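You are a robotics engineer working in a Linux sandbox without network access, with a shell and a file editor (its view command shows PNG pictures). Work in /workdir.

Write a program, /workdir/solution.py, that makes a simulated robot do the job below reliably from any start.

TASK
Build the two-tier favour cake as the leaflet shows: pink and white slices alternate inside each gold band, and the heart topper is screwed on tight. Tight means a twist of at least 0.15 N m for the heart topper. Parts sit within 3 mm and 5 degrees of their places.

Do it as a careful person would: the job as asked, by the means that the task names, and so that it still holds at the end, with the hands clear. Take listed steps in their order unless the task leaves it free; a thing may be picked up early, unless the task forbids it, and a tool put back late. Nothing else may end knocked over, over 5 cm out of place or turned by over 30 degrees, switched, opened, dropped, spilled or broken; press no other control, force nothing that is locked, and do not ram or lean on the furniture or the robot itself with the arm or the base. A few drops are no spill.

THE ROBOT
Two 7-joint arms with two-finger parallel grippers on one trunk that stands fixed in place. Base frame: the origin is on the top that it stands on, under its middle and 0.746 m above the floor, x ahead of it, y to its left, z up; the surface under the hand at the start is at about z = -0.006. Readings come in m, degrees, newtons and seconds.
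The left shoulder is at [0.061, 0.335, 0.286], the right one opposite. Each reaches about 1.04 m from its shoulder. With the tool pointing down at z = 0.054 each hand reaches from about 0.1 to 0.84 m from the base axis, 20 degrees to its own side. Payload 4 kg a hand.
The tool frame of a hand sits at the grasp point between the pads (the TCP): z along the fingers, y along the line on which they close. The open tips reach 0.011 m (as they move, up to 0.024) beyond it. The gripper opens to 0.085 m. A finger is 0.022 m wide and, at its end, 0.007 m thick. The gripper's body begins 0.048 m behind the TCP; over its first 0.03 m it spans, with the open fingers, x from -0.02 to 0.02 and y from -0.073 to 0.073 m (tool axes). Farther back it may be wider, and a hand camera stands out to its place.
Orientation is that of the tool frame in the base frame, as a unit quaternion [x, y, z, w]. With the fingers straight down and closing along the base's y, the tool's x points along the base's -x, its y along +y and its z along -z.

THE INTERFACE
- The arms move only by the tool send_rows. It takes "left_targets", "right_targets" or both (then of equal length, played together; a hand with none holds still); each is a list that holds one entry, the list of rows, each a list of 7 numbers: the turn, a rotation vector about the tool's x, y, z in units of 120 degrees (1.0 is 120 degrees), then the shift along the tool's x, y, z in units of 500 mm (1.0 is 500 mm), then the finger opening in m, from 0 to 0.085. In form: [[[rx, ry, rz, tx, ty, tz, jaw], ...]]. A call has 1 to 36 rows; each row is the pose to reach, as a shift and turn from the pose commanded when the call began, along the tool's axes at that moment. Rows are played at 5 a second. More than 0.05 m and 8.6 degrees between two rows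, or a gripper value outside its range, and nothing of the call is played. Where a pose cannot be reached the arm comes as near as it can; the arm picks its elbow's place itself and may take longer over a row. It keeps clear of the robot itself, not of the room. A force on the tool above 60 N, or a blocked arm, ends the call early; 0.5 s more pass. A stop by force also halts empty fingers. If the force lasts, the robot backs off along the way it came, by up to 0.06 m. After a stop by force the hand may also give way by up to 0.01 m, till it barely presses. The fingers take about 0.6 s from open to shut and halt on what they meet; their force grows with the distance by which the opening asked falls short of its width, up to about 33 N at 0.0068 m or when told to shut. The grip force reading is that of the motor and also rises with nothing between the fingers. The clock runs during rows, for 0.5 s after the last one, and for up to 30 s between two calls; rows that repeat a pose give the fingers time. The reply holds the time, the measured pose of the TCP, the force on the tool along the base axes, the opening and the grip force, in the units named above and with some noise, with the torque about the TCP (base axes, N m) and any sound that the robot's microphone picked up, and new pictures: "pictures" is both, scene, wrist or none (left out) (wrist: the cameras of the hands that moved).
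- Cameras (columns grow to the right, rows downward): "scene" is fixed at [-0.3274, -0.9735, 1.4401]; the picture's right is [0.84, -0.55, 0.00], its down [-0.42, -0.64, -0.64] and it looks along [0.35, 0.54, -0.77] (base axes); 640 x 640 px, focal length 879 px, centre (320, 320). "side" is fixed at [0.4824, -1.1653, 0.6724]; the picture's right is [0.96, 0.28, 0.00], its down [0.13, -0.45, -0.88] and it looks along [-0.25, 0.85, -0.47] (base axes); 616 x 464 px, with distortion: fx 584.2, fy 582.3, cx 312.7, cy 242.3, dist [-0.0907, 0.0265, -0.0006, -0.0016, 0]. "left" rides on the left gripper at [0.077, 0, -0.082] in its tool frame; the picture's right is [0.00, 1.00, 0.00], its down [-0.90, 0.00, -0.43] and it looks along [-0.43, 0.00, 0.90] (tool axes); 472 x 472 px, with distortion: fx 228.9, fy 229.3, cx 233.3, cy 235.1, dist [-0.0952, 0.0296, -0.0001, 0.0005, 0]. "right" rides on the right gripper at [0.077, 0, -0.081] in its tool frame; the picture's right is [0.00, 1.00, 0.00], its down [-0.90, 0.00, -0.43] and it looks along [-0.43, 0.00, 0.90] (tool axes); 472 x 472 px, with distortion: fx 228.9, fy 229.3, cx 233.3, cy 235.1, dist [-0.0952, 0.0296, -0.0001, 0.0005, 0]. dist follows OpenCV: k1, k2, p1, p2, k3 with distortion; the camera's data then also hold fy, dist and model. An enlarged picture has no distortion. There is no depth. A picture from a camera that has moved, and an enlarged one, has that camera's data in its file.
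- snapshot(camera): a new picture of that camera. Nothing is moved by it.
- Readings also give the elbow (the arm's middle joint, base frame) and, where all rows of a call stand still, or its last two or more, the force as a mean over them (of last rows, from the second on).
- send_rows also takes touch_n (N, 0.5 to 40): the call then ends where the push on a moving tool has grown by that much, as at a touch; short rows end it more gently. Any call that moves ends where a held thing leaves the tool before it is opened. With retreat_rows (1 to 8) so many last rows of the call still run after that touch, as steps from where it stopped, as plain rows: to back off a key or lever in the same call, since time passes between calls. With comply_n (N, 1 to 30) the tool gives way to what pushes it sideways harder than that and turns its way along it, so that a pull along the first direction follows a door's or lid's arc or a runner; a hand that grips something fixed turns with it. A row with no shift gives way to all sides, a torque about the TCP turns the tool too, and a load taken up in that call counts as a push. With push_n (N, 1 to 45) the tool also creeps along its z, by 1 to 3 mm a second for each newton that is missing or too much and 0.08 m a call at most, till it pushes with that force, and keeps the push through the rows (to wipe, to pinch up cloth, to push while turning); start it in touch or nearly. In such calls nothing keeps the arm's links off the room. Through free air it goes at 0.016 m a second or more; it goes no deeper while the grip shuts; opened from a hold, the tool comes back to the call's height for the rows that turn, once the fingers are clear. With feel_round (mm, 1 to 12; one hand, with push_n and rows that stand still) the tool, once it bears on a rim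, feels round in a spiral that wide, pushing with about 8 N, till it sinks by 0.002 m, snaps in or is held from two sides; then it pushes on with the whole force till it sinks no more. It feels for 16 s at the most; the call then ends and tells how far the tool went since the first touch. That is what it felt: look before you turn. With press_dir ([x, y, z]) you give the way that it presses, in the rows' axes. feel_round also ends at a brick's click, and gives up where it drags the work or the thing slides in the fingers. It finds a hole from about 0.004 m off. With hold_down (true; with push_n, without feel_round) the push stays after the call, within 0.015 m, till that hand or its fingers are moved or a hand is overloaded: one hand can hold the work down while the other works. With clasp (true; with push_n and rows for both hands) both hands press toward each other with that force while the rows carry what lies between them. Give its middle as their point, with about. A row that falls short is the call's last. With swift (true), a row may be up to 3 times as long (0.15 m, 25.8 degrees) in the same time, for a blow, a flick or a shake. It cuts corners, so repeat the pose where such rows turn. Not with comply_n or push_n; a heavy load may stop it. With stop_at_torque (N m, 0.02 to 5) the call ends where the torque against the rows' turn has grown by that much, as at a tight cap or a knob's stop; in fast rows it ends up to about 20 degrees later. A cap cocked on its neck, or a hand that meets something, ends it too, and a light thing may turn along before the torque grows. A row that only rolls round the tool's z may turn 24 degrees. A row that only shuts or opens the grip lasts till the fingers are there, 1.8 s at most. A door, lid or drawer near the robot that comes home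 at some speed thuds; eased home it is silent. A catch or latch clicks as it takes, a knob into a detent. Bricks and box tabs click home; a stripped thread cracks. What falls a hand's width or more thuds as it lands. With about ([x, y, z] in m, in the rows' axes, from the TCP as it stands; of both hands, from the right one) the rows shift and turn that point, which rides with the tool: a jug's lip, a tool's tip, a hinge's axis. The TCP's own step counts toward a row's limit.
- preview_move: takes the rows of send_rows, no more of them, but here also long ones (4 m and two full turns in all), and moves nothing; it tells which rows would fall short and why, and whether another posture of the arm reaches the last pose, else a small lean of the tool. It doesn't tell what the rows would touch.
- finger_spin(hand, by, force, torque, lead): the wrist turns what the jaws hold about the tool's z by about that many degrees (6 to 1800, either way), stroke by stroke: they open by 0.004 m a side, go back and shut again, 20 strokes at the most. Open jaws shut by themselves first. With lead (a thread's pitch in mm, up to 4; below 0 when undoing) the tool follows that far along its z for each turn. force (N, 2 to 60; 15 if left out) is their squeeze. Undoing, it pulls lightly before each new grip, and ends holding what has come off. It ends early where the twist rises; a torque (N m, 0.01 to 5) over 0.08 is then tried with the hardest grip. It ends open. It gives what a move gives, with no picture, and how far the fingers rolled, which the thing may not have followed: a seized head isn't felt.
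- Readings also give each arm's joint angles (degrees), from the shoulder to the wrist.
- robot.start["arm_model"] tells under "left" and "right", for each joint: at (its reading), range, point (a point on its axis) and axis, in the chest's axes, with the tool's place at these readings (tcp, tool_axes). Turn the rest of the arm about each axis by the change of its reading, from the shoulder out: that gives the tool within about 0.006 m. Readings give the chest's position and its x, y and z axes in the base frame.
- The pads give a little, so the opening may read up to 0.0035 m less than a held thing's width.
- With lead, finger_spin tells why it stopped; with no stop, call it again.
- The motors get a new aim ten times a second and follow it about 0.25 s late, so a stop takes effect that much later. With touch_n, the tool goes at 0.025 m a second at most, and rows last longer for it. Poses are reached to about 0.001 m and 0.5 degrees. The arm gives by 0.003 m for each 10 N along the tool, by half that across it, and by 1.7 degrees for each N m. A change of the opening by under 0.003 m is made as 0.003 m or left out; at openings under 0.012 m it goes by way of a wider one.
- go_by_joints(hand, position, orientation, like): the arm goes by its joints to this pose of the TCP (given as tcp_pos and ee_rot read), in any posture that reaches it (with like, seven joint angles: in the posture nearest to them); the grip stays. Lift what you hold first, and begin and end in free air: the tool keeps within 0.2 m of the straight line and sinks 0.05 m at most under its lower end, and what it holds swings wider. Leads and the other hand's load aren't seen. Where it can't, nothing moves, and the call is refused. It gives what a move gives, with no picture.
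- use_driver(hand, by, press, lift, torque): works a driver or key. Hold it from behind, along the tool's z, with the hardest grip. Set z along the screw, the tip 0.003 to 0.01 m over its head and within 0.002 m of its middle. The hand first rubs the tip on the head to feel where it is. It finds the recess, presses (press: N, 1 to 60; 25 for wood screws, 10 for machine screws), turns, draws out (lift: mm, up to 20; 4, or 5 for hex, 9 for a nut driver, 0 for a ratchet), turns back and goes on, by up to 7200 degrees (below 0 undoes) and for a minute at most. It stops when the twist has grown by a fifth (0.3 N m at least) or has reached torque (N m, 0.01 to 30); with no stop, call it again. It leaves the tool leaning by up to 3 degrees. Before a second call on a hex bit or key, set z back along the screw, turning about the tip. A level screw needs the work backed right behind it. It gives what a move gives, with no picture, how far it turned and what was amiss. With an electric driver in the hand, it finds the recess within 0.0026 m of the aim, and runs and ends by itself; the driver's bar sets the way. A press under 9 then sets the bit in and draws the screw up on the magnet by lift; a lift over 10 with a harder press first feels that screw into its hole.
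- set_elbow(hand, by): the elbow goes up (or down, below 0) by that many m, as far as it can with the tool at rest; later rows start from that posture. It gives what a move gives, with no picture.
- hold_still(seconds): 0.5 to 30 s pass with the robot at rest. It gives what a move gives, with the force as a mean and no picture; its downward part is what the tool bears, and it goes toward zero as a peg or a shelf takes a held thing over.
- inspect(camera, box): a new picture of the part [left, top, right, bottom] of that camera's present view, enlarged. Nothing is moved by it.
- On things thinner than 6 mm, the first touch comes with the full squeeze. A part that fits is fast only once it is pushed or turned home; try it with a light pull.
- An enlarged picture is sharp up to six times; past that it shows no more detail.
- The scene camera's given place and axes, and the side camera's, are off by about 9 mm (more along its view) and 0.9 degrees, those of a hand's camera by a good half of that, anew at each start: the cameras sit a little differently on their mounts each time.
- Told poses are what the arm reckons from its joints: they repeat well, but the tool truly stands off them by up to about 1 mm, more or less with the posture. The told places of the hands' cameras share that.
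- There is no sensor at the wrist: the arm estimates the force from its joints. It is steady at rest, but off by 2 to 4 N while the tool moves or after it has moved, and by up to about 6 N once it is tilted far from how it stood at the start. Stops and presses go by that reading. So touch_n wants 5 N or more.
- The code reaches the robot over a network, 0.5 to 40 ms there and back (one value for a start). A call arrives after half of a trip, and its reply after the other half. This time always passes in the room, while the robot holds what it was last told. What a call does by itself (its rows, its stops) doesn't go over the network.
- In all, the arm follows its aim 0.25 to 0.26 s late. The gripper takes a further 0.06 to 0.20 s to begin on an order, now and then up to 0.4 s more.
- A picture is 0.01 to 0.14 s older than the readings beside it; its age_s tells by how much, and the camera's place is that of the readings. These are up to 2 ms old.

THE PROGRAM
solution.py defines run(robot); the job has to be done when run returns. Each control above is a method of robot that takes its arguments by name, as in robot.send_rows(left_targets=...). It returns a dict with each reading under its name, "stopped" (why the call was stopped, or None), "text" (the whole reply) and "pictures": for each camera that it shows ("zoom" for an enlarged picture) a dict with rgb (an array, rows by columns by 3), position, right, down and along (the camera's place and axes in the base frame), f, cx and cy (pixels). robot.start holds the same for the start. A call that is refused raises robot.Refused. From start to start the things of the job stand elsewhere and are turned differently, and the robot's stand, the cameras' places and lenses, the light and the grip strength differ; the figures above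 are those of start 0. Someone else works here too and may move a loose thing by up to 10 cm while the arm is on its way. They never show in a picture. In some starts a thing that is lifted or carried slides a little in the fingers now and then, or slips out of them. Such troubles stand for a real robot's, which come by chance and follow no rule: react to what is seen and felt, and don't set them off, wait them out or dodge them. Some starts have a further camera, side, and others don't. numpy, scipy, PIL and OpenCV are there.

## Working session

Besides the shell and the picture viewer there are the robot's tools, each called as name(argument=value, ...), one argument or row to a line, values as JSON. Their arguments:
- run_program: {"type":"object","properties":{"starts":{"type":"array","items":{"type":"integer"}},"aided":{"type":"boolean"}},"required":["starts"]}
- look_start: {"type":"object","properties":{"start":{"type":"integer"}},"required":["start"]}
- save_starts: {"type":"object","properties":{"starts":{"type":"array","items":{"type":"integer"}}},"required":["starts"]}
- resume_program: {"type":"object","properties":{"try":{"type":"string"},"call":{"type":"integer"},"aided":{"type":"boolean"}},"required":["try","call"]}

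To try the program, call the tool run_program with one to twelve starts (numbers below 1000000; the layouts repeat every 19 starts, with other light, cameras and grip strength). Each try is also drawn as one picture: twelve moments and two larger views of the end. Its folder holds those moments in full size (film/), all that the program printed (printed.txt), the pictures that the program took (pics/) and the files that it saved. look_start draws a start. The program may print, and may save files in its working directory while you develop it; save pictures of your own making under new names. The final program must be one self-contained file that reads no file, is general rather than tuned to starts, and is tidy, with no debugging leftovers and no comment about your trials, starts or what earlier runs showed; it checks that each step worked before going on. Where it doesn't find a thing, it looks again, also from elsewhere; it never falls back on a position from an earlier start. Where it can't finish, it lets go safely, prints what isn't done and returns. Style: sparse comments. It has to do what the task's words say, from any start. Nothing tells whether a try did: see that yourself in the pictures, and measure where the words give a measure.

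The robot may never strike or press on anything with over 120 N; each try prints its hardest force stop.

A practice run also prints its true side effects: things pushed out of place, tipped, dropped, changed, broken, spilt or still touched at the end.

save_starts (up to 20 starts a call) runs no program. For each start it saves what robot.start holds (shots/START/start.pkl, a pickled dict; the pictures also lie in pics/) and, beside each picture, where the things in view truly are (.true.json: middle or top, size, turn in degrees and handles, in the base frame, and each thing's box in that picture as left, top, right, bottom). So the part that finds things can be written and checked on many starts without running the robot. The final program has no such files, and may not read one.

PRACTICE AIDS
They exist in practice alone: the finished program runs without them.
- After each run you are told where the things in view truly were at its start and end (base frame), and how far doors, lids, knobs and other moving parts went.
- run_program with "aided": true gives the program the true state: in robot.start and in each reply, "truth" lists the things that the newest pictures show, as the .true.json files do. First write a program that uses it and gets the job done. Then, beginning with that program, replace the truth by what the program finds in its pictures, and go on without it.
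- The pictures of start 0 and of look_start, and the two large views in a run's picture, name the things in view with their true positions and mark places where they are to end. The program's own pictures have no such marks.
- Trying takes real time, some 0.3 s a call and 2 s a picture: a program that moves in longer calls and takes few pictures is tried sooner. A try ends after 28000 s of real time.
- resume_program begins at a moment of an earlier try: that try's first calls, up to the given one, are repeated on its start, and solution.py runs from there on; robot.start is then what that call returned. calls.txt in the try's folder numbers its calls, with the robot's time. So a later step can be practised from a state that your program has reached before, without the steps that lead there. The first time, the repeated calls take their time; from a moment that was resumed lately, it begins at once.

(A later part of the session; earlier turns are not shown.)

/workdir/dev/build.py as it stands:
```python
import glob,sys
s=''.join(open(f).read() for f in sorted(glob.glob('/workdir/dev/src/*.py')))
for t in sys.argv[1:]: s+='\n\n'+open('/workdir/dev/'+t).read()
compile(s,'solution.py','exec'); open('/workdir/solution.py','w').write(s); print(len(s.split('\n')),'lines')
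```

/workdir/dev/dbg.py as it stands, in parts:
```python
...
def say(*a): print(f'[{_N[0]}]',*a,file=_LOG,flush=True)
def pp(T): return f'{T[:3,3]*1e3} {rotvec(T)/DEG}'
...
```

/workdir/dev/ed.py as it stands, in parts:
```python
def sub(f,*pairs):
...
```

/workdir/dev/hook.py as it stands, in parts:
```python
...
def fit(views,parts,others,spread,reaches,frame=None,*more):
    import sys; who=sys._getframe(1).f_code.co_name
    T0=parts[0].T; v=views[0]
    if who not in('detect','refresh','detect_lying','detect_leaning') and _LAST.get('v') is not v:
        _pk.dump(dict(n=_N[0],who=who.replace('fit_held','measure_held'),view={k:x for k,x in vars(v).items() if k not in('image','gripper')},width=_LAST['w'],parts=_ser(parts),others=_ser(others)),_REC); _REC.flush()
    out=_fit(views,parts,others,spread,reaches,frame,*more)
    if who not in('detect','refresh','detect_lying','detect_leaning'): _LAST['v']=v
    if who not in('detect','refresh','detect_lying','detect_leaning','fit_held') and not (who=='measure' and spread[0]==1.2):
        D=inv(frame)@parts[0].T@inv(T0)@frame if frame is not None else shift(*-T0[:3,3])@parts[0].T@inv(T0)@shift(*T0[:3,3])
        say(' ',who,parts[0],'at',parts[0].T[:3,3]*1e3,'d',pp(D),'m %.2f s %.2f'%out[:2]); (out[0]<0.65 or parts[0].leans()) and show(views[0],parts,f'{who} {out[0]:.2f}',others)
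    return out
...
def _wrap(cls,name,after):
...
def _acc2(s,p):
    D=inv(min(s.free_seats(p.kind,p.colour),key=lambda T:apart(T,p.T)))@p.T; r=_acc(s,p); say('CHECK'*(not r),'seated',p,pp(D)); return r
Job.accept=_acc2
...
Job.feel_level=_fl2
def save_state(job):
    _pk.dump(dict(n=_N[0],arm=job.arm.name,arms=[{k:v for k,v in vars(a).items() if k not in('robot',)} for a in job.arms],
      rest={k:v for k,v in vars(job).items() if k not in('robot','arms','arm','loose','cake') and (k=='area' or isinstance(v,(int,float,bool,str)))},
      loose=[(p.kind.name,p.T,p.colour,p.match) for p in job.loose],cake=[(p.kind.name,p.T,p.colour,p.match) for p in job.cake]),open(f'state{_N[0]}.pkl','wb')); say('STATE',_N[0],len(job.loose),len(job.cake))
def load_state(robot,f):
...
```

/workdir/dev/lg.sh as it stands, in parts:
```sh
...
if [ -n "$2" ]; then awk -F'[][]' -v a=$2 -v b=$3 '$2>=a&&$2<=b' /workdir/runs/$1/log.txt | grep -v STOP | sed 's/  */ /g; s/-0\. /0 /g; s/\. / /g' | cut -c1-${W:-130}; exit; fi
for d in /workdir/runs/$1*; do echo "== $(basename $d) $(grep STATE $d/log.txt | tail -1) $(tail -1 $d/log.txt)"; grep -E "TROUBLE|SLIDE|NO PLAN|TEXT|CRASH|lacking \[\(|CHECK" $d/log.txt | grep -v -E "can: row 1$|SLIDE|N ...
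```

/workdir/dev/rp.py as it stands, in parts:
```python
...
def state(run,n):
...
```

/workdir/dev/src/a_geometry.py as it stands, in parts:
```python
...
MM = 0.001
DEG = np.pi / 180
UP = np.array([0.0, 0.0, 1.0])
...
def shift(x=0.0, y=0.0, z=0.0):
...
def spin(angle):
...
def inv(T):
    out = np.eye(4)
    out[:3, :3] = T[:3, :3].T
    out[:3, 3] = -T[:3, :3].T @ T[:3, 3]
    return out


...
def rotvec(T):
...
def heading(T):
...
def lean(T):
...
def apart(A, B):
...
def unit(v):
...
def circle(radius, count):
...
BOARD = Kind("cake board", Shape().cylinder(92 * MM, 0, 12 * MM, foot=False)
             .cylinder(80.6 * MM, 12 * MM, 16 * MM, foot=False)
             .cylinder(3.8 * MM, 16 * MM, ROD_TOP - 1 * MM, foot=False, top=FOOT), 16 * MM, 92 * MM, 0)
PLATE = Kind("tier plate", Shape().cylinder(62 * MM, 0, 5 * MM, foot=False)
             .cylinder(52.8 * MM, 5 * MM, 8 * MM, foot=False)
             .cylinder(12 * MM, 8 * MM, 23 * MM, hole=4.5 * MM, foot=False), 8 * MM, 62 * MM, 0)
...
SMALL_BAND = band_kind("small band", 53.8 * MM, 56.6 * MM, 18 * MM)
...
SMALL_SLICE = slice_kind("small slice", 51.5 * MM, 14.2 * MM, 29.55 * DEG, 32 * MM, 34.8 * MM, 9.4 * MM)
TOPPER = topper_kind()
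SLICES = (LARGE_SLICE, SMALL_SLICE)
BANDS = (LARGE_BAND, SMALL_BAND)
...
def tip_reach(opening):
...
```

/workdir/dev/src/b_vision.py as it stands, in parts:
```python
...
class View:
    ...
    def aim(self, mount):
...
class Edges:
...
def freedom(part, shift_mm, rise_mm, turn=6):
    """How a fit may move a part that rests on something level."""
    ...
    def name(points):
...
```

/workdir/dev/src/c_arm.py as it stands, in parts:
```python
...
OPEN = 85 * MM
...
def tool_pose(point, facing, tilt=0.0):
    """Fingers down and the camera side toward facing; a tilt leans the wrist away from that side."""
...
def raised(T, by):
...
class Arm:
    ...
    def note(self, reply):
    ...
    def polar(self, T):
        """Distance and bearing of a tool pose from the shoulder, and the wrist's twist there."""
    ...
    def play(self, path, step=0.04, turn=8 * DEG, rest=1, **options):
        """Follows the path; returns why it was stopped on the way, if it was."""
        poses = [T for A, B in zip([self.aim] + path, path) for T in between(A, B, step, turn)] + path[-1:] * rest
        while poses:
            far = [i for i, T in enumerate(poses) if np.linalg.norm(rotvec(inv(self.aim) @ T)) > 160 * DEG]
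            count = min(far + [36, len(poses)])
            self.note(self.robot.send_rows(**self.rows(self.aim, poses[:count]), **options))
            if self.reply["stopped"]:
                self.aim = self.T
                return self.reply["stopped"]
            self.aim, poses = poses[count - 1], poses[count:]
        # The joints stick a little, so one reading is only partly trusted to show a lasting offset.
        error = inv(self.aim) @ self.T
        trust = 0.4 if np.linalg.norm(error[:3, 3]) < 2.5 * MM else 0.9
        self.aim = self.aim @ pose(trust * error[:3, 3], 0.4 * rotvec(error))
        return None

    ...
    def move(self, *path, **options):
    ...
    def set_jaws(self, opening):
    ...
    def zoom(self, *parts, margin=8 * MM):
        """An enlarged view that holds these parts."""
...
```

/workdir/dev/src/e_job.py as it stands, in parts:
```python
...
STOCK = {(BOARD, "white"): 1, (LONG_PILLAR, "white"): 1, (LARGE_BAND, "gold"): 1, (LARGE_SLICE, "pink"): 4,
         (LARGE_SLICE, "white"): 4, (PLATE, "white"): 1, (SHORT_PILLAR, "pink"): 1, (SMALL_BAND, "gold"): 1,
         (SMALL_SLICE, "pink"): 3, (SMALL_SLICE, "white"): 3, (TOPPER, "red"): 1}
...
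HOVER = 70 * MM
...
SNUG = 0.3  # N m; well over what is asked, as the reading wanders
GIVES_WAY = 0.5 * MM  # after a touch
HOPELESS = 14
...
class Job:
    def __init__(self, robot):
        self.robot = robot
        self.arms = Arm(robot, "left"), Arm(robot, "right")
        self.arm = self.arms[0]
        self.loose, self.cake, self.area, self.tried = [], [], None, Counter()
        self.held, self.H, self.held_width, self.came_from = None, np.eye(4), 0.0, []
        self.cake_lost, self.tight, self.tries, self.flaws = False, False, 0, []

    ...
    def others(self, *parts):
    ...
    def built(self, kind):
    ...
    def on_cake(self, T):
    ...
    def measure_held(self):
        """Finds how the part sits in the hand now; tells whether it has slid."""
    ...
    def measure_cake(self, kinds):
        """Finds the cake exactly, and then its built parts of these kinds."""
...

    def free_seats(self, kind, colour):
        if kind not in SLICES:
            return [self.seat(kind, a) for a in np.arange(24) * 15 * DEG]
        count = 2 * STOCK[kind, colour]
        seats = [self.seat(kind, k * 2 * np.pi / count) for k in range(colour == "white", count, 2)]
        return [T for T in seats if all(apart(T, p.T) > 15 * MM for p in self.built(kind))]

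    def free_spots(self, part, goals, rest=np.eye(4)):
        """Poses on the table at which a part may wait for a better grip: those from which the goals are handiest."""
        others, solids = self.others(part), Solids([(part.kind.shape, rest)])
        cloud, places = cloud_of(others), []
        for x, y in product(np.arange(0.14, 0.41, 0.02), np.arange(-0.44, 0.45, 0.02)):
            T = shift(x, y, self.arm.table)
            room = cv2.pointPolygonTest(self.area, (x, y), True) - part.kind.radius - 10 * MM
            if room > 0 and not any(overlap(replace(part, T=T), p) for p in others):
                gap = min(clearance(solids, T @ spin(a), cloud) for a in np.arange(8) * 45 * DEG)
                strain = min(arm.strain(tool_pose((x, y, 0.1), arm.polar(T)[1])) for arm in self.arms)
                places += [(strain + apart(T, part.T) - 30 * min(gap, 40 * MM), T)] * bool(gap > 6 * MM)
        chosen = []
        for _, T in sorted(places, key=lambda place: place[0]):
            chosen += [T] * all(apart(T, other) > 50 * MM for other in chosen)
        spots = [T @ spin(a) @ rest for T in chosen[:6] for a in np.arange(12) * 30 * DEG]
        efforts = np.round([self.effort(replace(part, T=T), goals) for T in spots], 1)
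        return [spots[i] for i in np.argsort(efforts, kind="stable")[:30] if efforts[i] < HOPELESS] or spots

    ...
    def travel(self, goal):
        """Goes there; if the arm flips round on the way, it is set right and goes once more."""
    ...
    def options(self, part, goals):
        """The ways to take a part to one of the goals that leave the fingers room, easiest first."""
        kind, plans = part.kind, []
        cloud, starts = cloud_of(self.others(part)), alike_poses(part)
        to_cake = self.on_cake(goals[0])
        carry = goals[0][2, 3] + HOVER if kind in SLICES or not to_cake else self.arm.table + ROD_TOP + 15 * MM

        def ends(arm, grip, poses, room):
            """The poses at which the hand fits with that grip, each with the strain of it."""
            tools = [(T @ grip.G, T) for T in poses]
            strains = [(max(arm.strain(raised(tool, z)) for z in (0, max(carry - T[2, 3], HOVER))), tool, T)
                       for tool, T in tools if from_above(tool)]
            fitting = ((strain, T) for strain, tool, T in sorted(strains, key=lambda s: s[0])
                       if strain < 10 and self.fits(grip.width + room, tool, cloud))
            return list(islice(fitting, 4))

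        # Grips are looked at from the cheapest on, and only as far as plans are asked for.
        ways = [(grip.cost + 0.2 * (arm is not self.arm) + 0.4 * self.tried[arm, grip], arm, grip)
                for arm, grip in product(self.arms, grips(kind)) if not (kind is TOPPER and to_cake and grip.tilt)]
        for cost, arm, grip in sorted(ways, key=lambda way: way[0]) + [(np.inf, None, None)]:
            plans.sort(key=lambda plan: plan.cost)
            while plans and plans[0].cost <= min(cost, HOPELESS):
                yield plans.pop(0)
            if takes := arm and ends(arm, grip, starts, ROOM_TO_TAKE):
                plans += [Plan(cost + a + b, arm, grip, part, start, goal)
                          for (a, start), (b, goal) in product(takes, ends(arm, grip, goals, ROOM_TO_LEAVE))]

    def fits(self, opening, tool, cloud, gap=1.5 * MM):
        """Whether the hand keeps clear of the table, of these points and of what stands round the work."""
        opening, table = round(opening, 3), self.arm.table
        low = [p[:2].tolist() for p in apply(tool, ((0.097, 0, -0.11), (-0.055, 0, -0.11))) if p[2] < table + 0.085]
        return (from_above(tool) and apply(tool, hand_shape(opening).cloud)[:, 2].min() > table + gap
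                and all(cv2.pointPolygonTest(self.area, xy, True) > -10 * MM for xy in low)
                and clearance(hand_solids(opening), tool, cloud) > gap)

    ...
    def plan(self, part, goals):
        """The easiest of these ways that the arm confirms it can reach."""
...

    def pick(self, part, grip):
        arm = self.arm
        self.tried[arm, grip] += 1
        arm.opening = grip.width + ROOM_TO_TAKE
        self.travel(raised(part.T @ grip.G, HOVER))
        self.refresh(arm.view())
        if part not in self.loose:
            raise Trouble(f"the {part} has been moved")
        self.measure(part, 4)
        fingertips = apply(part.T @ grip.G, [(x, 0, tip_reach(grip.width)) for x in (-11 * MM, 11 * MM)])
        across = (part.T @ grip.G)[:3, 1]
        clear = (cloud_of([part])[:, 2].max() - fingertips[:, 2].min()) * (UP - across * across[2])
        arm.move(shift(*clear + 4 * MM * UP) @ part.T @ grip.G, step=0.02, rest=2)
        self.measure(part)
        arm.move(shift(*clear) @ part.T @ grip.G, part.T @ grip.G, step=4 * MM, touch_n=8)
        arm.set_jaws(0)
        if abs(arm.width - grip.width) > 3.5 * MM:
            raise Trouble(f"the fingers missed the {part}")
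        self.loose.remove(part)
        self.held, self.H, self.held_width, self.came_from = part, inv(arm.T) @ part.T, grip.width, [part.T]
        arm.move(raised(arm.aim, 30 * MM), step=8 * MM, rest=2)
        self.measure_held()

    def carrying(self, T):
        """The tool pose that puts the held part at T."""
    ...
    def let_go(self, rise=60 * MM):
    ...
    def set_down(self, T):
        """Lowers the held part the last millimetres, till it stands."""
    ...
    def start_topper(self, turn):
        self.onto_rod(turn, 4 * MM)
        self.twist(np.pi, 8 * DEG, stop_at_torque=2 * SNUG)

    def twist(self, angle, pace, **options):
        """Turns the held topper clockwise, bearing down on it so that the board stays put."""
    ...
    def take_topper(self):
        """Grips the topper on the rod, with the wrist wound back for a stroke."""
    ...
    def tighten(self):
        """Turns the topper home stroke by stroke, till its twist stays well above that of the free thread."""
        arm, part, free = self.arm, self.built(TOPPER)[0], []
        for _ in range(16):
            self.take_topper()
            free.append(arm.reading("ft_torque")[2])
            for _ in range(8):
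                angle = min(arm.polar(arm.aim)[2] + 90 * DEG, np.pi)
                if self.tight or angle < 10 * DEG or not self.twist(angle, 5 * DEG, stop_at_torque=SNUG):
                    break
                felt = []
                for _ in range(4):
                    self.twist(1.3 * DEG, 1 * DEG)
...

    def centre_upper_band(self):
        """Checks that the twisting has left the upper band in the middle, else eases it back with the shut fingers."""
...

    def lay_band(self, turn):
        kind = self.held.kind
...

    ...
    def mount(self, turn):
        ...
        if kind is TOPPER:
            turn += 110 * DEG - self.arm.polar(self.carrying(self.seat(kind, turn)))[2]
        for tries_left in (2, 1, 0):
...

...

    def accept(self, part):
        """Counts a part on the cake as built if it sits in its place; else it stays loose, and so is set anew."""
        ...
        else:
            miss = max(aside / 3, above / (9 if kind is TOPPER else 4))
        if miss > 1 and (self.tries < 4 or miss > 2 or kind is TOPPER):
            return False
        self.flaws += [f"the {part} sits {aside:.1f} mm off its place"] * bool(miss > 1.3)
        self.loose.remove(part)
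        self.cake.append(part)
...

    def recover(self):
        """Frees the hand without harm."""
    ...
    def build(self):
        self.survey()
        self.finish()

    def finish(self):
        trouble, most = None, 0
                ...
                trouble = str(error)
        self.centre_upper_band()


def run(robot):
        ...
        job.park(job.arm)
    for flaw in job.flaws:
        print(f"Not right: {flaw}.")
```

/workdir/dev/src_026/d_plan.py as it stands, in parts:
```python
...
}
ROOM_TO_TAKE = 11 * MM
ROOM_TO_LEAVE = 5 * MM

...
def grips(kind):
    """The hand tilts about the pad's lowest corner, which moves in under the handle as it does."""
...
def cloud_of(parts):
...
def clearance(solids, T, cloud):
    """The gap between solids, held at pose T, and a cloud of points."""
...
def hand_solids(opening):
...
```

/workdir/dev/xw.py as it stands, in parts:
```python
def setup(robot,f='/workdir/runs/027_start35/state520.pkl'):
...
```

```bash
cd /workdir/dev && grep -E " W |CRASH|TEXT|STOP|real" ../runs/038_start35/log.txt | sed 's/  */ /g; s/\. / /g' | cut -c1-150 | head -44;  grep -oE "M \S+" ../runs/038_start35/log.txt | tr -d 'M\n'
```

```text
[534] W slow27 16 z 183.8 tw 105 [-1.4 2.5 13 ] [-12 14 -22.] ssli-1,0,0/0/2
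[550] W slow123 16 z 180.9 tw 9 [-0.6 3 13.4] [-25 22 -6.] spil0,0,0/0/-2 sban0,0,0/0/-5 ssli-3,2,-1/0/-2 ssli0,1,-1/0/-2 ssli-3,6,5/24/-2
[557] real 852 cpu 1
 -0.15 -0.13 -0.12 -0.12 -0.10 -0.04 -0.09 -0.22 -0.14 0.02 -0.14 -0.09 -0.03 -0.02 -0.14 -0.16 -0.04 0.01 -0.11 -0.01 0.07 -0.09 -0.08 -0.06 -0.07 -0.14 -0.05 -0.07 0.08 0.10 0.18
```

```bash
cd /workdir/dev && cat > x.py <<'E'
def _run(robot):
    job,arm,watch=setup(robot)
    watch('start')
    def regrip():
        arm.set_jaws(20*MM); arm.play([arm.aim@spin(1*DEG),arm.aim],rest=3); arm.aim=arm.T; arm.play([raised(arm.aim,0.1855-arm.T[2,3])],rest=3); arm.set_jaws(0); watch('regrip')
    def creep(tag,**o):
        for j in range(16):
            arm.play([arm.aim@spin(4*DEG*(-1)**j)],turn=0.12*DEG,rest=0,**o); watch(tag)
    job.twist(-163*DEG,8*DEG); watch('back'); creep('high',push_n=13)
    job.twist(180*DEG,14*DEG); watch('down'); regrip(); creep('nopush')
    creep('push5',push_n=5)
    creep('push13',push_n=13)
E
python build.py dbg.py hook.py xw.py x.py
```

```text
1837 lines
```

resume_program(
  try="027_start35",
  call=558,
  aided=true,
)

```text
start 35: the program ran to its end; ended at 1463 s after 140 calls; force stops 0; side effects: cake topper is still touched; picture: runs/039_start35/film.png
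truly, at the start (base frame, m): cake board middle [0.248, 0.08, 0.068], turned -106.0 degrees; long white pillar middle [0.343, -0.323, 0.025], turned -109.0 degrees; large gold band middle [0.336, -0.155, 0.002], turned -104.0 degrees; silver tier plate middle [0.449, 0.152, 0.003], turned -104.0 degrees; short pink pillar middle [0.119, -0.258, 0.01], turned -76.0 degrees; small gold band middle [0.333, -0.167, 0.001], turned -117.0 degrees; large pink cake slice middle [0.228, 0.257, 0.021], turned -100.0 degrees; large white cake slice middle [0.18, 0.444, 0.021], turned -111.0 degrees; large pink cake slice middle [0.193, 0.351, 0.021], turned -97.0 degrees; large white cake slice middle [0.311, 0.237, 0.021], turned -105.0 degrees; large pink cake slice middle [0.365, 0.43, 0.021], turned -73.0 degrees; large white cake slice middle [0.32, 0.336, 0.021], turned -118.0 degrees; large pink cake slice middle [0.418, 0.286, 0.021], turned -116.0 degrees; large white cake slice middle [0.493, 0.361, 0.021], turned -98.0 degrees; small pink cake slice middle [0.079, -0.039, 0.016], turned -119.0 degrees; small white cake slice middle [0.085, 0.051, 0.016], turned -102.0 degrees
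truly, at the end (base frame, m): cake board middle [0.249, 0.078, 0.068], turned -107.0 degrees; large gold band middle [0.25, 0.079, 0.015], turned 45.0 degrees; silver tier plate middle [0.249, 0.079, 0.086], turned -123.0 degrees; short pink pillar middle [0.249, 0.078, 0.115], turned -171.0 degrees; small gold band middle [0.248, 0.078, 0.087], turned -74.0 degrees; large pink cake slice middle [0.25, 0.032, 0.038], turned 179.0 degrees; large white cake slice middle [0.217, 0.046, 0.038], turned 135.0 degrees; large pink cake slice middle [0.297, 0.078, 0.038], turned -91.0 degrees; large white cake slice middle [0.283, 0.045, 0.038], turned -136.0 degrees; large pink cake slice middle [0.203, 0.079, 0.038], turned 89.0 degrees; large white cake slice middle [0.218, 0.112, 0.038], turned 44.0 degrees; large pink cake slice middle [0.251, 0.125, 0.038], turned 0.0 degrees; large white cake slice middle [0.284, 0.111, 0.038], turned -46.0 degrees; small pink cake slice middle [0.236, 0.05, 0.106], turned 153.0 degrees; small white cake slice middle [0.216, 0.075, 0.106], turned 93.0 degrees; small pink cake slice middle [0.23, 0.103, 0.106], turned 34.0 degrees
```

```bash
cd /workdir/dev && grep -E " W |CRASH|TEXT|STOP|real|back|down" ../runs/039_start35/log.txt | sed 's/  */ /g; s/\. / /g' | cut -c1-150 | head -44
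```

```text
[522] w back 16 z 184.4 tw 115 [-3 2.7 13.2] [-5 8 -6.]
[540] w down 16 z 180.0 tw -65 [ 0.5 2.3 12.7] [-20 1 0.]
[545] W nopush 16 z 184.8 tw -69 [-0.4 2 -1.2] [-26 0 1.] cboa-2,1,0/0/-1 sban-1,0,0/0/-2 lsli-2,0,0/0/-1 lsli-2,1,0/0/-1 lsli-2,0,0/0/-1
[559] W nopush 16 z 184.8 tw -69 [ 0.7 1.5 -0.2] [-14 33 -5.] ssli-1,0,0/0/2
[561] W push5 16 z 184.7 tw -69 [-0.5 3.1 4.6] [-22 10 -1.] ssli-2,0,0/0/-2 ssli0,0,0/0/-2
[563] W push5 16 z 184.5 tw -69 [0.5 0.3 3.2] [-20 22 -4.] spil-1,-1,0/0/-3 sban1,-1,0/0/5 ssli3,-1,0/0/6 ssli-1,-4,0/0/4 ssli-5,-2,0/0/6
[592] real 1705 cpu 2
```

```bash
cd /workdir/dev && python - <<'E'
exec(open('ed.py').read())
sub('c_arm.py',('''            far = [i for i, T in enumerate(poses) if np.linalg.norm(rotvec(inv(self.aim) @ T)) > 160 * DEG]
            count = min(far + [36, len(poses)])
''','''            far = [i for i, T in enumerate(poses) if np.linalg.norm(rotvec(inv(self.aim) @ T)) > 160 * DEG]
            count = min([36, len(poses)] + far * ("push_n" not in options))
'''))
sub('e_job.py',
('''        for _ in range(16):
            self.take_topper()''','''        for stroke in range(16):
            self.take_topper()'''),
('''                angle = min(arm.polar(arm.aim)[2] + 90 * DEG, np.pi)
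                if self.tight or angle < 10 * DEG or not self.twist(angle, 5 * DEG, stop_at_torque=SNUG):''',
'''                angle = arm.polar(arm.aim)[2] + (60 if stroke < FREE_STROKES else 120) * DEG
                if self.tight or angle < 5 * DEG or not self.twist(angle, 7 * DEG, stop_at_torque=SNUG):'''),
('''        self.twist(np.pi, 8 * DEG, stop_at_torque=2 * SNUG)''','''        self.twist(100 * DEG, 8 * DEG, stop_at_torque=2 * SNUG)'''),
('''turn += 110 * DEG - self''','''turn += 40 * DEG - self'''),
('''GIVES_WAY = ''','''FREE_STROKES = 5  # then a longer one seats the topper without a pause
GIVES_WAY = '''),
('''    def pick(self, part, grip):
        arm = self.arm
''','''    def grasp(self, part, grip):
        arm = self.arm
'''),
('''        arm.move(raised(arm.aim, 30 * MM), step=8 * MM, rest=2)
        self.measure_held()
''','''
    def pick(self, part, grip):
        self.grasp(part, grip)
        self.arm.move(raised(self.arm.aim, 30 * MM), step=8 * MM, rest=2)
        self.measure_held()
'''),
(('''    def centre_upper_band(self):''','''    def lay_band'''),''),
(('''    def accept(self, part):''','''        if miss > 1 and'''),'''    def nearest_seat(self, part):
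        return min(self.seats(part.kind, part.colour), key=lambda T: apart(T, part.T))

    def miss(self, part):
        """How far a part is off its place; up to 1 is well."""
        off = inv(self.nearest_seat(part)) @ part.T
        aside, above = np.linalg.norm(off[:2, 3]) / MM, off[2, 3] / MM
        if part.kind in BANDS:
            return max(min(aside / 1.2, above / 1.3), aside / 2.5)
        if part.kind in SLICES:
            return max(aside / 2.3, abs(heading(off)) / (3.5 * DEG))
        return max(aside / 3, above / (9 if part.kind is TOPPER else 4))

    def accept(self, part):
        """Counts a part on the cake as built if it sits in its place; else it stays loose, and so is set anew."""
        kind, miss = part.kind, self.miss(part)
'''),
('''        self.flaws += [f"the {part} sits {aside:.1f} mm off its place"] * bool(miss > 1.3)
''',''),
(('''    def free_seats(self''','''    def free_spots'''),'''    def seats(self, kind, colour):
        count, first, step = (2 * STOCK[kind, colour], colour == "white", 2) if kind in SLICES else (24, 0, 1)
        return [self.seat(kind, k * 2 * np.pi / count) for k in range(first, count, step)]

    def free_seats(self, kind, colour):
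        return [T for T in self.seats(kind, colour) if all(apart(T, p.T) > 15 * MM for p in self.built(kind))]

'''),
('''    def recover(self):''','''    def look_over(self, plate, parts):
        """Measures these parts of the upper tier from two sides."""
        arm, views = self.arm, []
        arm.opening = OPEN
        for twist in (-75 * DEG, 75 * DEG):
            self.travel(tool_pose(plate.T[:3, 3] + 0.15 * UP, arm.polar(plate.T)[1] + twist))
            views.append(arm.zoom(plate, *parts))
        self.measure_cake([BOARD])
        for part in (plate, *parts):
            trials = []
            for x, y in np.vstack([(0, 0), circle(2.8 * MM, 6 * (part is not plate))]):
                trial = replace(part, T=shift(x, y) @ self.nearest_seat(part))
                spread = (1, 1, 1, 1, 1, 0) if part.kind in BANDS else freedom(part, 1.5, 0.1)
                trial.match, _ = fit(views, [trial], self.others(part), spread, (2, 2, 1.5, 1, 1))
                trials.append(trial)
            best = max(trials, key=lambda p: p.match + 0.1 * (p is trials[0]))
            part.T, part.match = best.T, best.match

    def nudge(self, band):
        """Pushes a band back to the middle with the side of the shut fingers."""
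        arm, seat = self.arm, self.nearest_seat(band)
        x, y = band.T[:2, 3] - seat[:2, 3]
        out, arm.opening = unit(np.array([x, y, 0])), 0.0
        point = seat[:3, 3] + (band.kind.radius + 11.5 * MM) * out + (10 * MM + tip_reach(0)) * UP
        home = min((tool_pose(point, np.arctan2(y, x) + turn) for turn in (0, np.pi)), key=arm.strain)
        outside = shift(*10 * MM * out) @ home
        self.travel(raised(outside, HOVER))
        arm.move(outside, step=5 * MM, touch_n=8)
        arm.play([home], step=0.7 * MM, touch_n=6)
        arm.move(outside, raised(outside, HOVER), step=0.01)

    def reseat(self, part):
        """Eases a slice into its place without lifting it out."""
        self.cake.remove(part)
        self.loose.append(part)
        try:
            if plan := self.plan(part, [self.nearest_seat(part)]):
                self.grasp(part, plan.grip)
                self.measure_cake([PLATE])
                seat = self.nearest_seat(part)
                self.arm.play([self.carrying(raised(T, 1 * MM)) for T in (part.T, seat)], step=1 * MM, turn=1 * DEG)
                self.set_down(seat)
        finally:
            self.cake.append(part)
            self.loose = [p for p in self.loose if p is not part]
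            self.let_go()

    def true_up(self):
        """Checks that screwing has left the upper tier in place, and sets right what has shifted."""
        plate, band, slices = *self.built(PLATE), *self.built(SMALL_BAND), self.built(SMALL_SLICE)
        self.look_over(plate, [band, *slices])
        fixes = Counter()
        while off := [p for p in (band, *slices) if p.match > 0.5 and self.miss(p) > 1 and fixes[p] < 2]:
            part = min(off, key=lambda p: (fixes[p], p is not band, -self.miss(p)))
            fixes[part] += 1
            with suppress(Trouble):
                self.nudge(part) if part is band else self.reseat(part)
            self.look_over(plate, [band, *slices])

    def recover(self):'''),
('''        self.centre_upper_band()
''',''),
('''        self.finish()
''','''        self.finish()
        self.true_up()
'''),
('''self.cake_lost, self.tight, self.tries, self.flaws = False, False, 0, []''','''self.cake_lost, self.tight, self.tries = False, False, 0'''),
('''    for flaw in job.flaws:
        print(f"Not right: {flaw}.")''','''    for part in job.cake[1:]:
        if job.miss(part) > 1.3:
            print(f"Not right: the {part} is off its place.")'''))
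sub('hook.py',('''D=inv(min(s.free_seats(p.kind,p.colour),key=lambda T:apart(T,p.T)))@p.T''','D=inv(s.nearest_seat(p))@p.T'),
("""'detect_leaning','fit_held') and not (who=='measure' and spread[0]==1.2)""","""'detect_leaning','fit_held','look_over') and not (who=='measure' and _LAST.get('v2') is v)"""),
("""    return out
_vi""","""    _LAST['v2']=v
    return out
_vi"""),
('''def save_state''','''def _lo(s,r,plate,parts):
    o=[]
    for p in (plate,*parts): D=inv(s.nearest_seat(p))@p.T; o.append('%.1f/%.1f/%.1f m%.2f'%(np.hypot(*D[:2,3])*1e3,D[2,3]*1e3,(heading(D) if p.kind.period else lean(D))/DEG,p.match))
    say('OVER',' | '.join(o))
_wrap(Job,'look_over',_lo)
_wrap(Job,'nudge',lambda s,r,p:say('CHECK nudged'))
_wrap(Job,'reseat',lambda s,r,p:say('CHECK reseated',p))
def save_state'''))
open('x.py','w').write('''def _run(robot):
    job=load_state(robot,'/workdir/runs/027_start35/state520.pkl'); job.tight=True
    for a in job.arms: a.note(robot.start); a.aim=a.T
    job.built(TOPPER)[0].T[:3,:3]=(job.arm.T@inv(grips(TOPPER)[0].G))[:3,:3]
    job.let_go(); job.true_up()
    t=[x for x in robot.r.snapshot(camera=job.arm.name)['truth'] if 'name' in x]; c=[x['centre'] for x in t if 'board' in x['name']][0]
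    for x in t:
        d=(np.array(x['centre'])-c)*1e3
        if 'small' in x['name']: say('TRUTH',x['name'][6:11],'r %.1f a %.0f'%(np.hypot(*d[:2]),np.arctan2(d[1],d[0])/DEG),'z',round(d[2]),x['yaw'],x['tilt'])
''')
E
grep -n "circle(radius, count)" -A3 src/a_geometry.py; python build.py dbg.py hook.py x.py; tail -1 ../runs/039_start35/calls.txt ../runs/035_start35/calls.txt ../runs/037_start35/calls.txt 2>/dev/null || for r in 035 037 038 039; do tail -n1 ../runs/${r}_start35/calls.txt; done
```

```text
72:def circle(radius, count):
73-    a = np.arange(count) * 2 * np.pi / count
74-    return radius * np.stack([np.cos(a), np.sin(a)], 1)
75-
1870 lines
717 1174.0 s snapshot
594 1057.9 s snapshot
628 1211.0 s snapshot
698 1463.5 s snapshot
```

resume_program(
  try="039_start35",
  call=697,
  aided=true,
)

```text
start 35: the program ran to its end; ended at 1681 s after 125 calls; force stops 0; side effects: none; picture: runs/040_start35/film.png
truly, at the start (base frame, m): cake board middle [0.248, 0.08, 0.068], turned -106.0 degrees; long white pillar middle [0.343, -0.323, 0.025], turned -109.0 degrees; large gold band middle [0.336, -0.155, 0.002], turned -104.0 degrees; silver tier plate middle [0.449, 0.152, 0.003], turned -104.0 degrees; short pink pillar middle [0.119, -0.258, 0.01], turned -76.0 degrees; small gold band middle [0.333, -0.167, 0.001], turned -117.0 degrees; large pink cake slice middle [0.228, 0.257, 0.021], turned -100.0 degrees; large white cake slice middle [0.18, 0.444, 0.021], turned -111.0 degrees; large pink cake slice middle [0.193, 0.351, 0.021], turned -97.0 degrees; large white cake slice middle [0.311, 0.237, 0.021], turned -105.0 degrees; large pink cake slice middle [0.365, 0.43, 0.021], turned -73.0 degrees; large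 white cake slice middle [0.32, 0.336, 0.021], turned -118.0 degrees; large pink cake slice middle [0.418, 0.286, 0.021], turned -116.0 degrees; large white cake slice middle [0.493, 0.361, 0.021], turned -98.0 degrees; small pink cake slice middle [0.079, -0.039, 0.016], turned -119.0 degrees; small white cake slice middle [0.085, 0.051, 0.016], turned -102.0 degrees
truly, at the end (base frame, m): cake board middle [0.249, 0.078, 0.068], turned -107.0 degrees; large gold band middle [0.25, 0.079, 0.015], turned 45.0 degrees; silver tier plate middle [0.249, 0.079, 0.086], turned -123.0 degrees; short pink pillar middle [0.249, 0.078, 0.115], turned -171.0 degrees; small gold band middle [0.248, 0.078, 0.087], turned -74.0 degrees; large pink cake slice middle [0.25, 0.032, 0.038], turned 179.0 degrees; large white cake slice middle [0.217, 0.046, 0.038], turned 135.0 degrees; large pink cake slice middle [0.297, 0.078, 0.038], turned -91.0 degrees; large white cake slice middle [0.283, 0.045, 0.038], turned -136.0 degrees; large pink cake slice middle [0.203, 0.079, 0.038], turned 89.0 degrees; large white cake slice middle [0.218, 0.112, 0.038], turned 44.0 degrees; large pink cake slice middle [0.251, 0.125, 0.038], turned 0.0 degrees; large white cake slice middle [0.284, 0.111, 0.038], turned -46.0 degrees; small pink cake slice middle [0.233, 0.049, 0.106], turned 152.0 degrees; small white cake slice middle [0.216, 0.078, 0.106], turned 90.0 degrees; small pink cake slice middle [0.231, 0.106, 0.106], turned 30.0 degrees
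```

```bash
cd /workdir/dev && W=200 ./lg.sh 040_start35 0 2000 | grep -E "OVER|CHECK|TRUTH|TROUBLE|CRASH|real|PLAN|TEXT"
```

```text
[528] OVER 0.5/-0.0/0.0 m0.57 | 0.9/-0.7/0.6 m0.84 | 3.0/-0.2/2.6 m0.85 | 3.1/-0.1/2.5 m0.71 | 4.0/-0.2/3.6 m0.92 | 3.1/-0.2/3.3 m0.85 | 3.1/-0.0/3.0 m0.75 | 3.7/-0.2/3.4 m0.91
[533] NO PLAN pink small slice [228.8 105.4]
[536] CHECK reseated pink small slice
[541] OVER 1.4/-0.1/0.0 m0.65 | 1.2/-1.0/1.4 m0.70 | 2.6/0.2/2.3 m0.87 | 2.9/0.3/3.4 m0.86 | 4.3/0.1/3.5 m0.83 | 2.9/0.2/2.7 m0.90 | 3.1/0.1/2.6 m0.66 | 4.0/0.2/3.2 m0.82
[541] NO PLAN white small slice [214 74.1]
[544] CHECK reseated white small slice
[549] OVER 1.2/-0.0/0.0 m0.49 | 1.5/-1.4/2.0 m0.70 | 3.0/0.2/2.5 m0.71 | 2.9/0.3/3.4 m0.81 | 4.3/0.1/3.4 m0.72 | 2.9/0.2/2.5 m0.76 | 2.9/0.1/2.1 m0.59 | 3.8/0.2/2.9 m0.67
[551] TEXT left hand out of reach, approached as far as the arm can: row 1
[552] PLAN pink small slice left from [284.1 80.9] to [284.8 78 81.9] 0 facing 0 tilt -45 cost 3.4
[565] CHECK reseated pink small slice
[570] OVER 0.7/-0.1/0.0 m0.66 | 0.7/-0.0/1.2 m0.74 | 1.3/-0.1/0.2 m0.88 | 0.4/-0.1/-0.6 m0.53 | 4.2/-0.1/3.6 m0.84 | 1.9/-0.1/1.5 m0.93 | 2.6/-0.0/1.8 m0.81 | 3.9/-0.1/2.9 m0.94
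[571] PLAN pink small slice left from [234.4 46.7] to [231.9 47.6 82.1] -120 facing 0 tilt -45 cost 3.6
[584] CHECK reseated pink small slice
[589] OVER 0.9/-0.1/0.0 m0.81 | 0.8/0.1/0.6 m0.82 | 1.3/0.1/0.3 m0.90 | 0.2/-0.1/-0.2 m0.46 | 3.7/-0.0/1.7 m0.82 | 2.0/0.1/1.9 m0.98 | 1.0/-0.0/0.6 m0.90 | 3.0/0.0/1.1 m0.93
[594] NO PLAN pink small slice [229.2 106.3]
[597] CHECK reseated pink small slice
[602] OVER 1.3/-0.0/0.0 m0.73 | 0.9/-1.6/1.3 m0.68 | 1.2/0.2/0.2 m0.96 | 3.0/0.1/3.2 m0.81 | 4.0/0.1/1.8 m0.87 | 2.1/0.2/1.4 m0.89 | 1.2/0.1/0.7 m0.75 | 3.3/-0.0/1.3 m0.84
[604] PLAN white small slice left from [264.3 109.6] to [267.1 108.8 82 ] 60 facing 180 tilt 45 cost 3.9
[617] CHECK reseated white small slice
[622] OVER 0.7/-0.1/0.0 m0.70 | 0.8/-0.0/0.8 m0.86 | 1.3/0.0/0.3 m0.91 | 0.2/-0.1/0.2 m0.93 | 2.6/-0.1/-0.4 m0.60 | 1.9/0.0/1.9 m0.95 | 1.1/-0.1/0.6 m0.88 | 3.1/-0.0/1.0 m0.88
[624] PLAN white small slice right from [212.9 75.6] to [214.3 78.3 81.9] 180 facing 0 tilt -45 cost 3.9
[638] CHECK reseated white small slice
[644] OVER 1.3/-0.0/0.0 m0.65 | 1.1/-1.1/0.9 m0.74 | 1.3/0.2/0.3 m0.92 | 0.3/0.2/0.5 m0.87 | 1.2/0.0/0.0 m0.84 | 2.0/0.2/1.5 m0.88 | 1.4/0.2/1.9 m0.81 | 0.6/0.1/-0.1 m0.89
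[644] TRUTH gold r 1.0 a 180 z 19 -74.0 0
[644] TRUTH pink r 33.1 a -119 z 38 152.0 0
[644] TRUTH white r 33.0 a 180 z 38 90.0 0
[644] TRUTH pink r 33.3 a 123 z 38 30.0 0
[644] real 2272 cpu 19
```

```bash
cd /workdir/dev && cat > t.py <<'E'
exec(open('rp.py').read())
job=state('027_start35',520)
print(pp(job.built(TOPPER)[0].T))
for p in job.built(SMALL_SLICE):
    print(pp(p.T),[(o.arm.name[0],round(heading(o.grip.G)/DEG),round(o.grip.tilt/DEG),round(o.cost,1)) for o in islice(job.options(p,[job.nearest_seat(p)]),4)])
p=job.built(SMALL_SLICE)[0]
for g in grips(SMALL_SLICE)[:11]:
    print(round(g.tilt/DEG),[(q.kind.name,round(c*1e3,1)) for q in job.others(p) if (c:=clearance(hand_solids(0.027),p.T@g.G,cloud_of([q])))<2.5*MM])
E
OMP_NUM_THREADS=1 python t.py
```

```text
[248.2  79.9 138.2] [-0.1  0.2 56.4]
[286.4  79.9  81.9] [ 0.  -0.  -0.2] [('l', 0, -27, np.float64(1.2)), ('r', 0, -27, np.float64(1.9)), ('l', 0, -36, np.float64(2.1)), ('r', 180, 27, np.float64(2.4))]
[267.6 111.4  81.9] [-0.  0. 60.] [('l', 0, -27, np.float64(1.6)), ('l', 180, 27, np.float64(2.1)), ('l', 0, -45, np.float64(3.2)), ('l', 180, 45, np.float64(3.7))]
[232.6 109.9  82. ] [ -0.   -0.  120.5] []
[267.9  49.   82. ] [ -0.  -0. -60.] [('l', 0, -27, np.float64(1.2)), ('r', 0, -27, np.float64(1.4)), ('r', 180, 27, np.float64(1.9)), ('l', 0, -36, np.float64(2.1))]
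[231.9  48.9  82.1] [   0.    -0.  -119.8] [('l', 0, 0, np.float64(0.0)), ('l', 180, 0, np.float64(0.5)), ('r', 180, 0, np.float64(0.8)), ('l', 0, -27, np.float64(1.2))]
[215.2  80.1  82. ] [   0.     0.  -179.5] [('l', 0, -45, np.float64(3.2)), ('l', 180, 45, np.float64(3.7)), ('r', 0, -45, np.float64(3.9)), ('l', 0, -54, np.float64(4.0))]
0 [('small slice', np.float64(2.1))]
-10 [('small slice', np.float64(1.5)), ('small slice', np.float64(1.0))]
10 [('small slice', np.float64(1.2)), ('small slice', np.float64(0.8)), ('heart topper', np.float64(0.4))]
-18 [('small slice', np.float64(0.5)), ('small slice', np.float64(0.3))]
18 [('small slice', np.float64(0.1)), ('small slice', np.float64(-0.3)), ('heart topper', np.float64(-3.0))]
-27 [('small slice', np.float64(2.4)), ('small slice', np.float64(1.9))]
27 [('small slice', np.float64(-1.2)), ('small slice', np.float64(-1.7)), ('heart topper', np.float64(-6.4))]
-36 [('small slice', np.float64(2.4)), ('small slice', np.float64(1.9))]
36 [('small slice', np.float64(-1.4)), ('small slice', np.float64(-1.9)), ('heart topper', np.float64(-9.1))]
-45 [('small slice', np.float64(2.3))]
45 [('small slice', np.float64(-1.4)), ('small slice', np.float64(-1.9)), ('heart topper', np.float64(-8.7))]
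```

```bash
cd /workdir/dev && python - <<'E'
exec(open('ed.py').read())
sub('e_job.py',('ends(arm, grip, starts, ROOM_TO_TAKE)','ends(arm, grip, starts, self.room_to_take(part))'),
('grip.width + ROOM_TO_TAKE','grip.width + self.room_to_take(part)'),
('''    def fits(self, opening''','''    def room_to_take(self, part):
        return 7 * MM if part.kind in SLICES and self.on_cake(part.T) else 11 * MM

    def fits(self, opening'''),
(('''    def reseat(self''','''    def true_up'''),'''    def reseat(self, part):
        """Eases a slice into its place without lifting it out."""
        if plan := self.plan(part, [self.nearest_seat(part)]):
            self.cake.remove(part)
            self.loose = [part]
            with suppress(Trouble):
                self.grasp(part, plan.grip)
                self.measure_cake([PLATE])
                seat = self.nearest_seat(part)
                self.arm.play([self.carrying(raised(T, 1 * MM)) for T in (part.T, seat)], step=1 * MM, turn=1 * DEG)
                self.set_down(seat)
            self.cake.append(part)
            self.loose = []
            self.let_go()

'''))
sub('d_plan.py',('ROOM_TO_TAKE = 11 * MM\n',''))
E
sed -i 's/|CHECK"/|CHECK|OVER"/; s/cut -c1-130 | head -\${H/cut -c1-170 | head -${H/' lg.sh; grep -c ROOM_TO_TAKE src/*.py; python build.py dbg.py hook.py
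```

```text
src/a_geometry.py:0
src/b_vision.py:0
src/c_arm.py:0
src/d_plan.py:0
src/e_job.py:0
1860 lines
```

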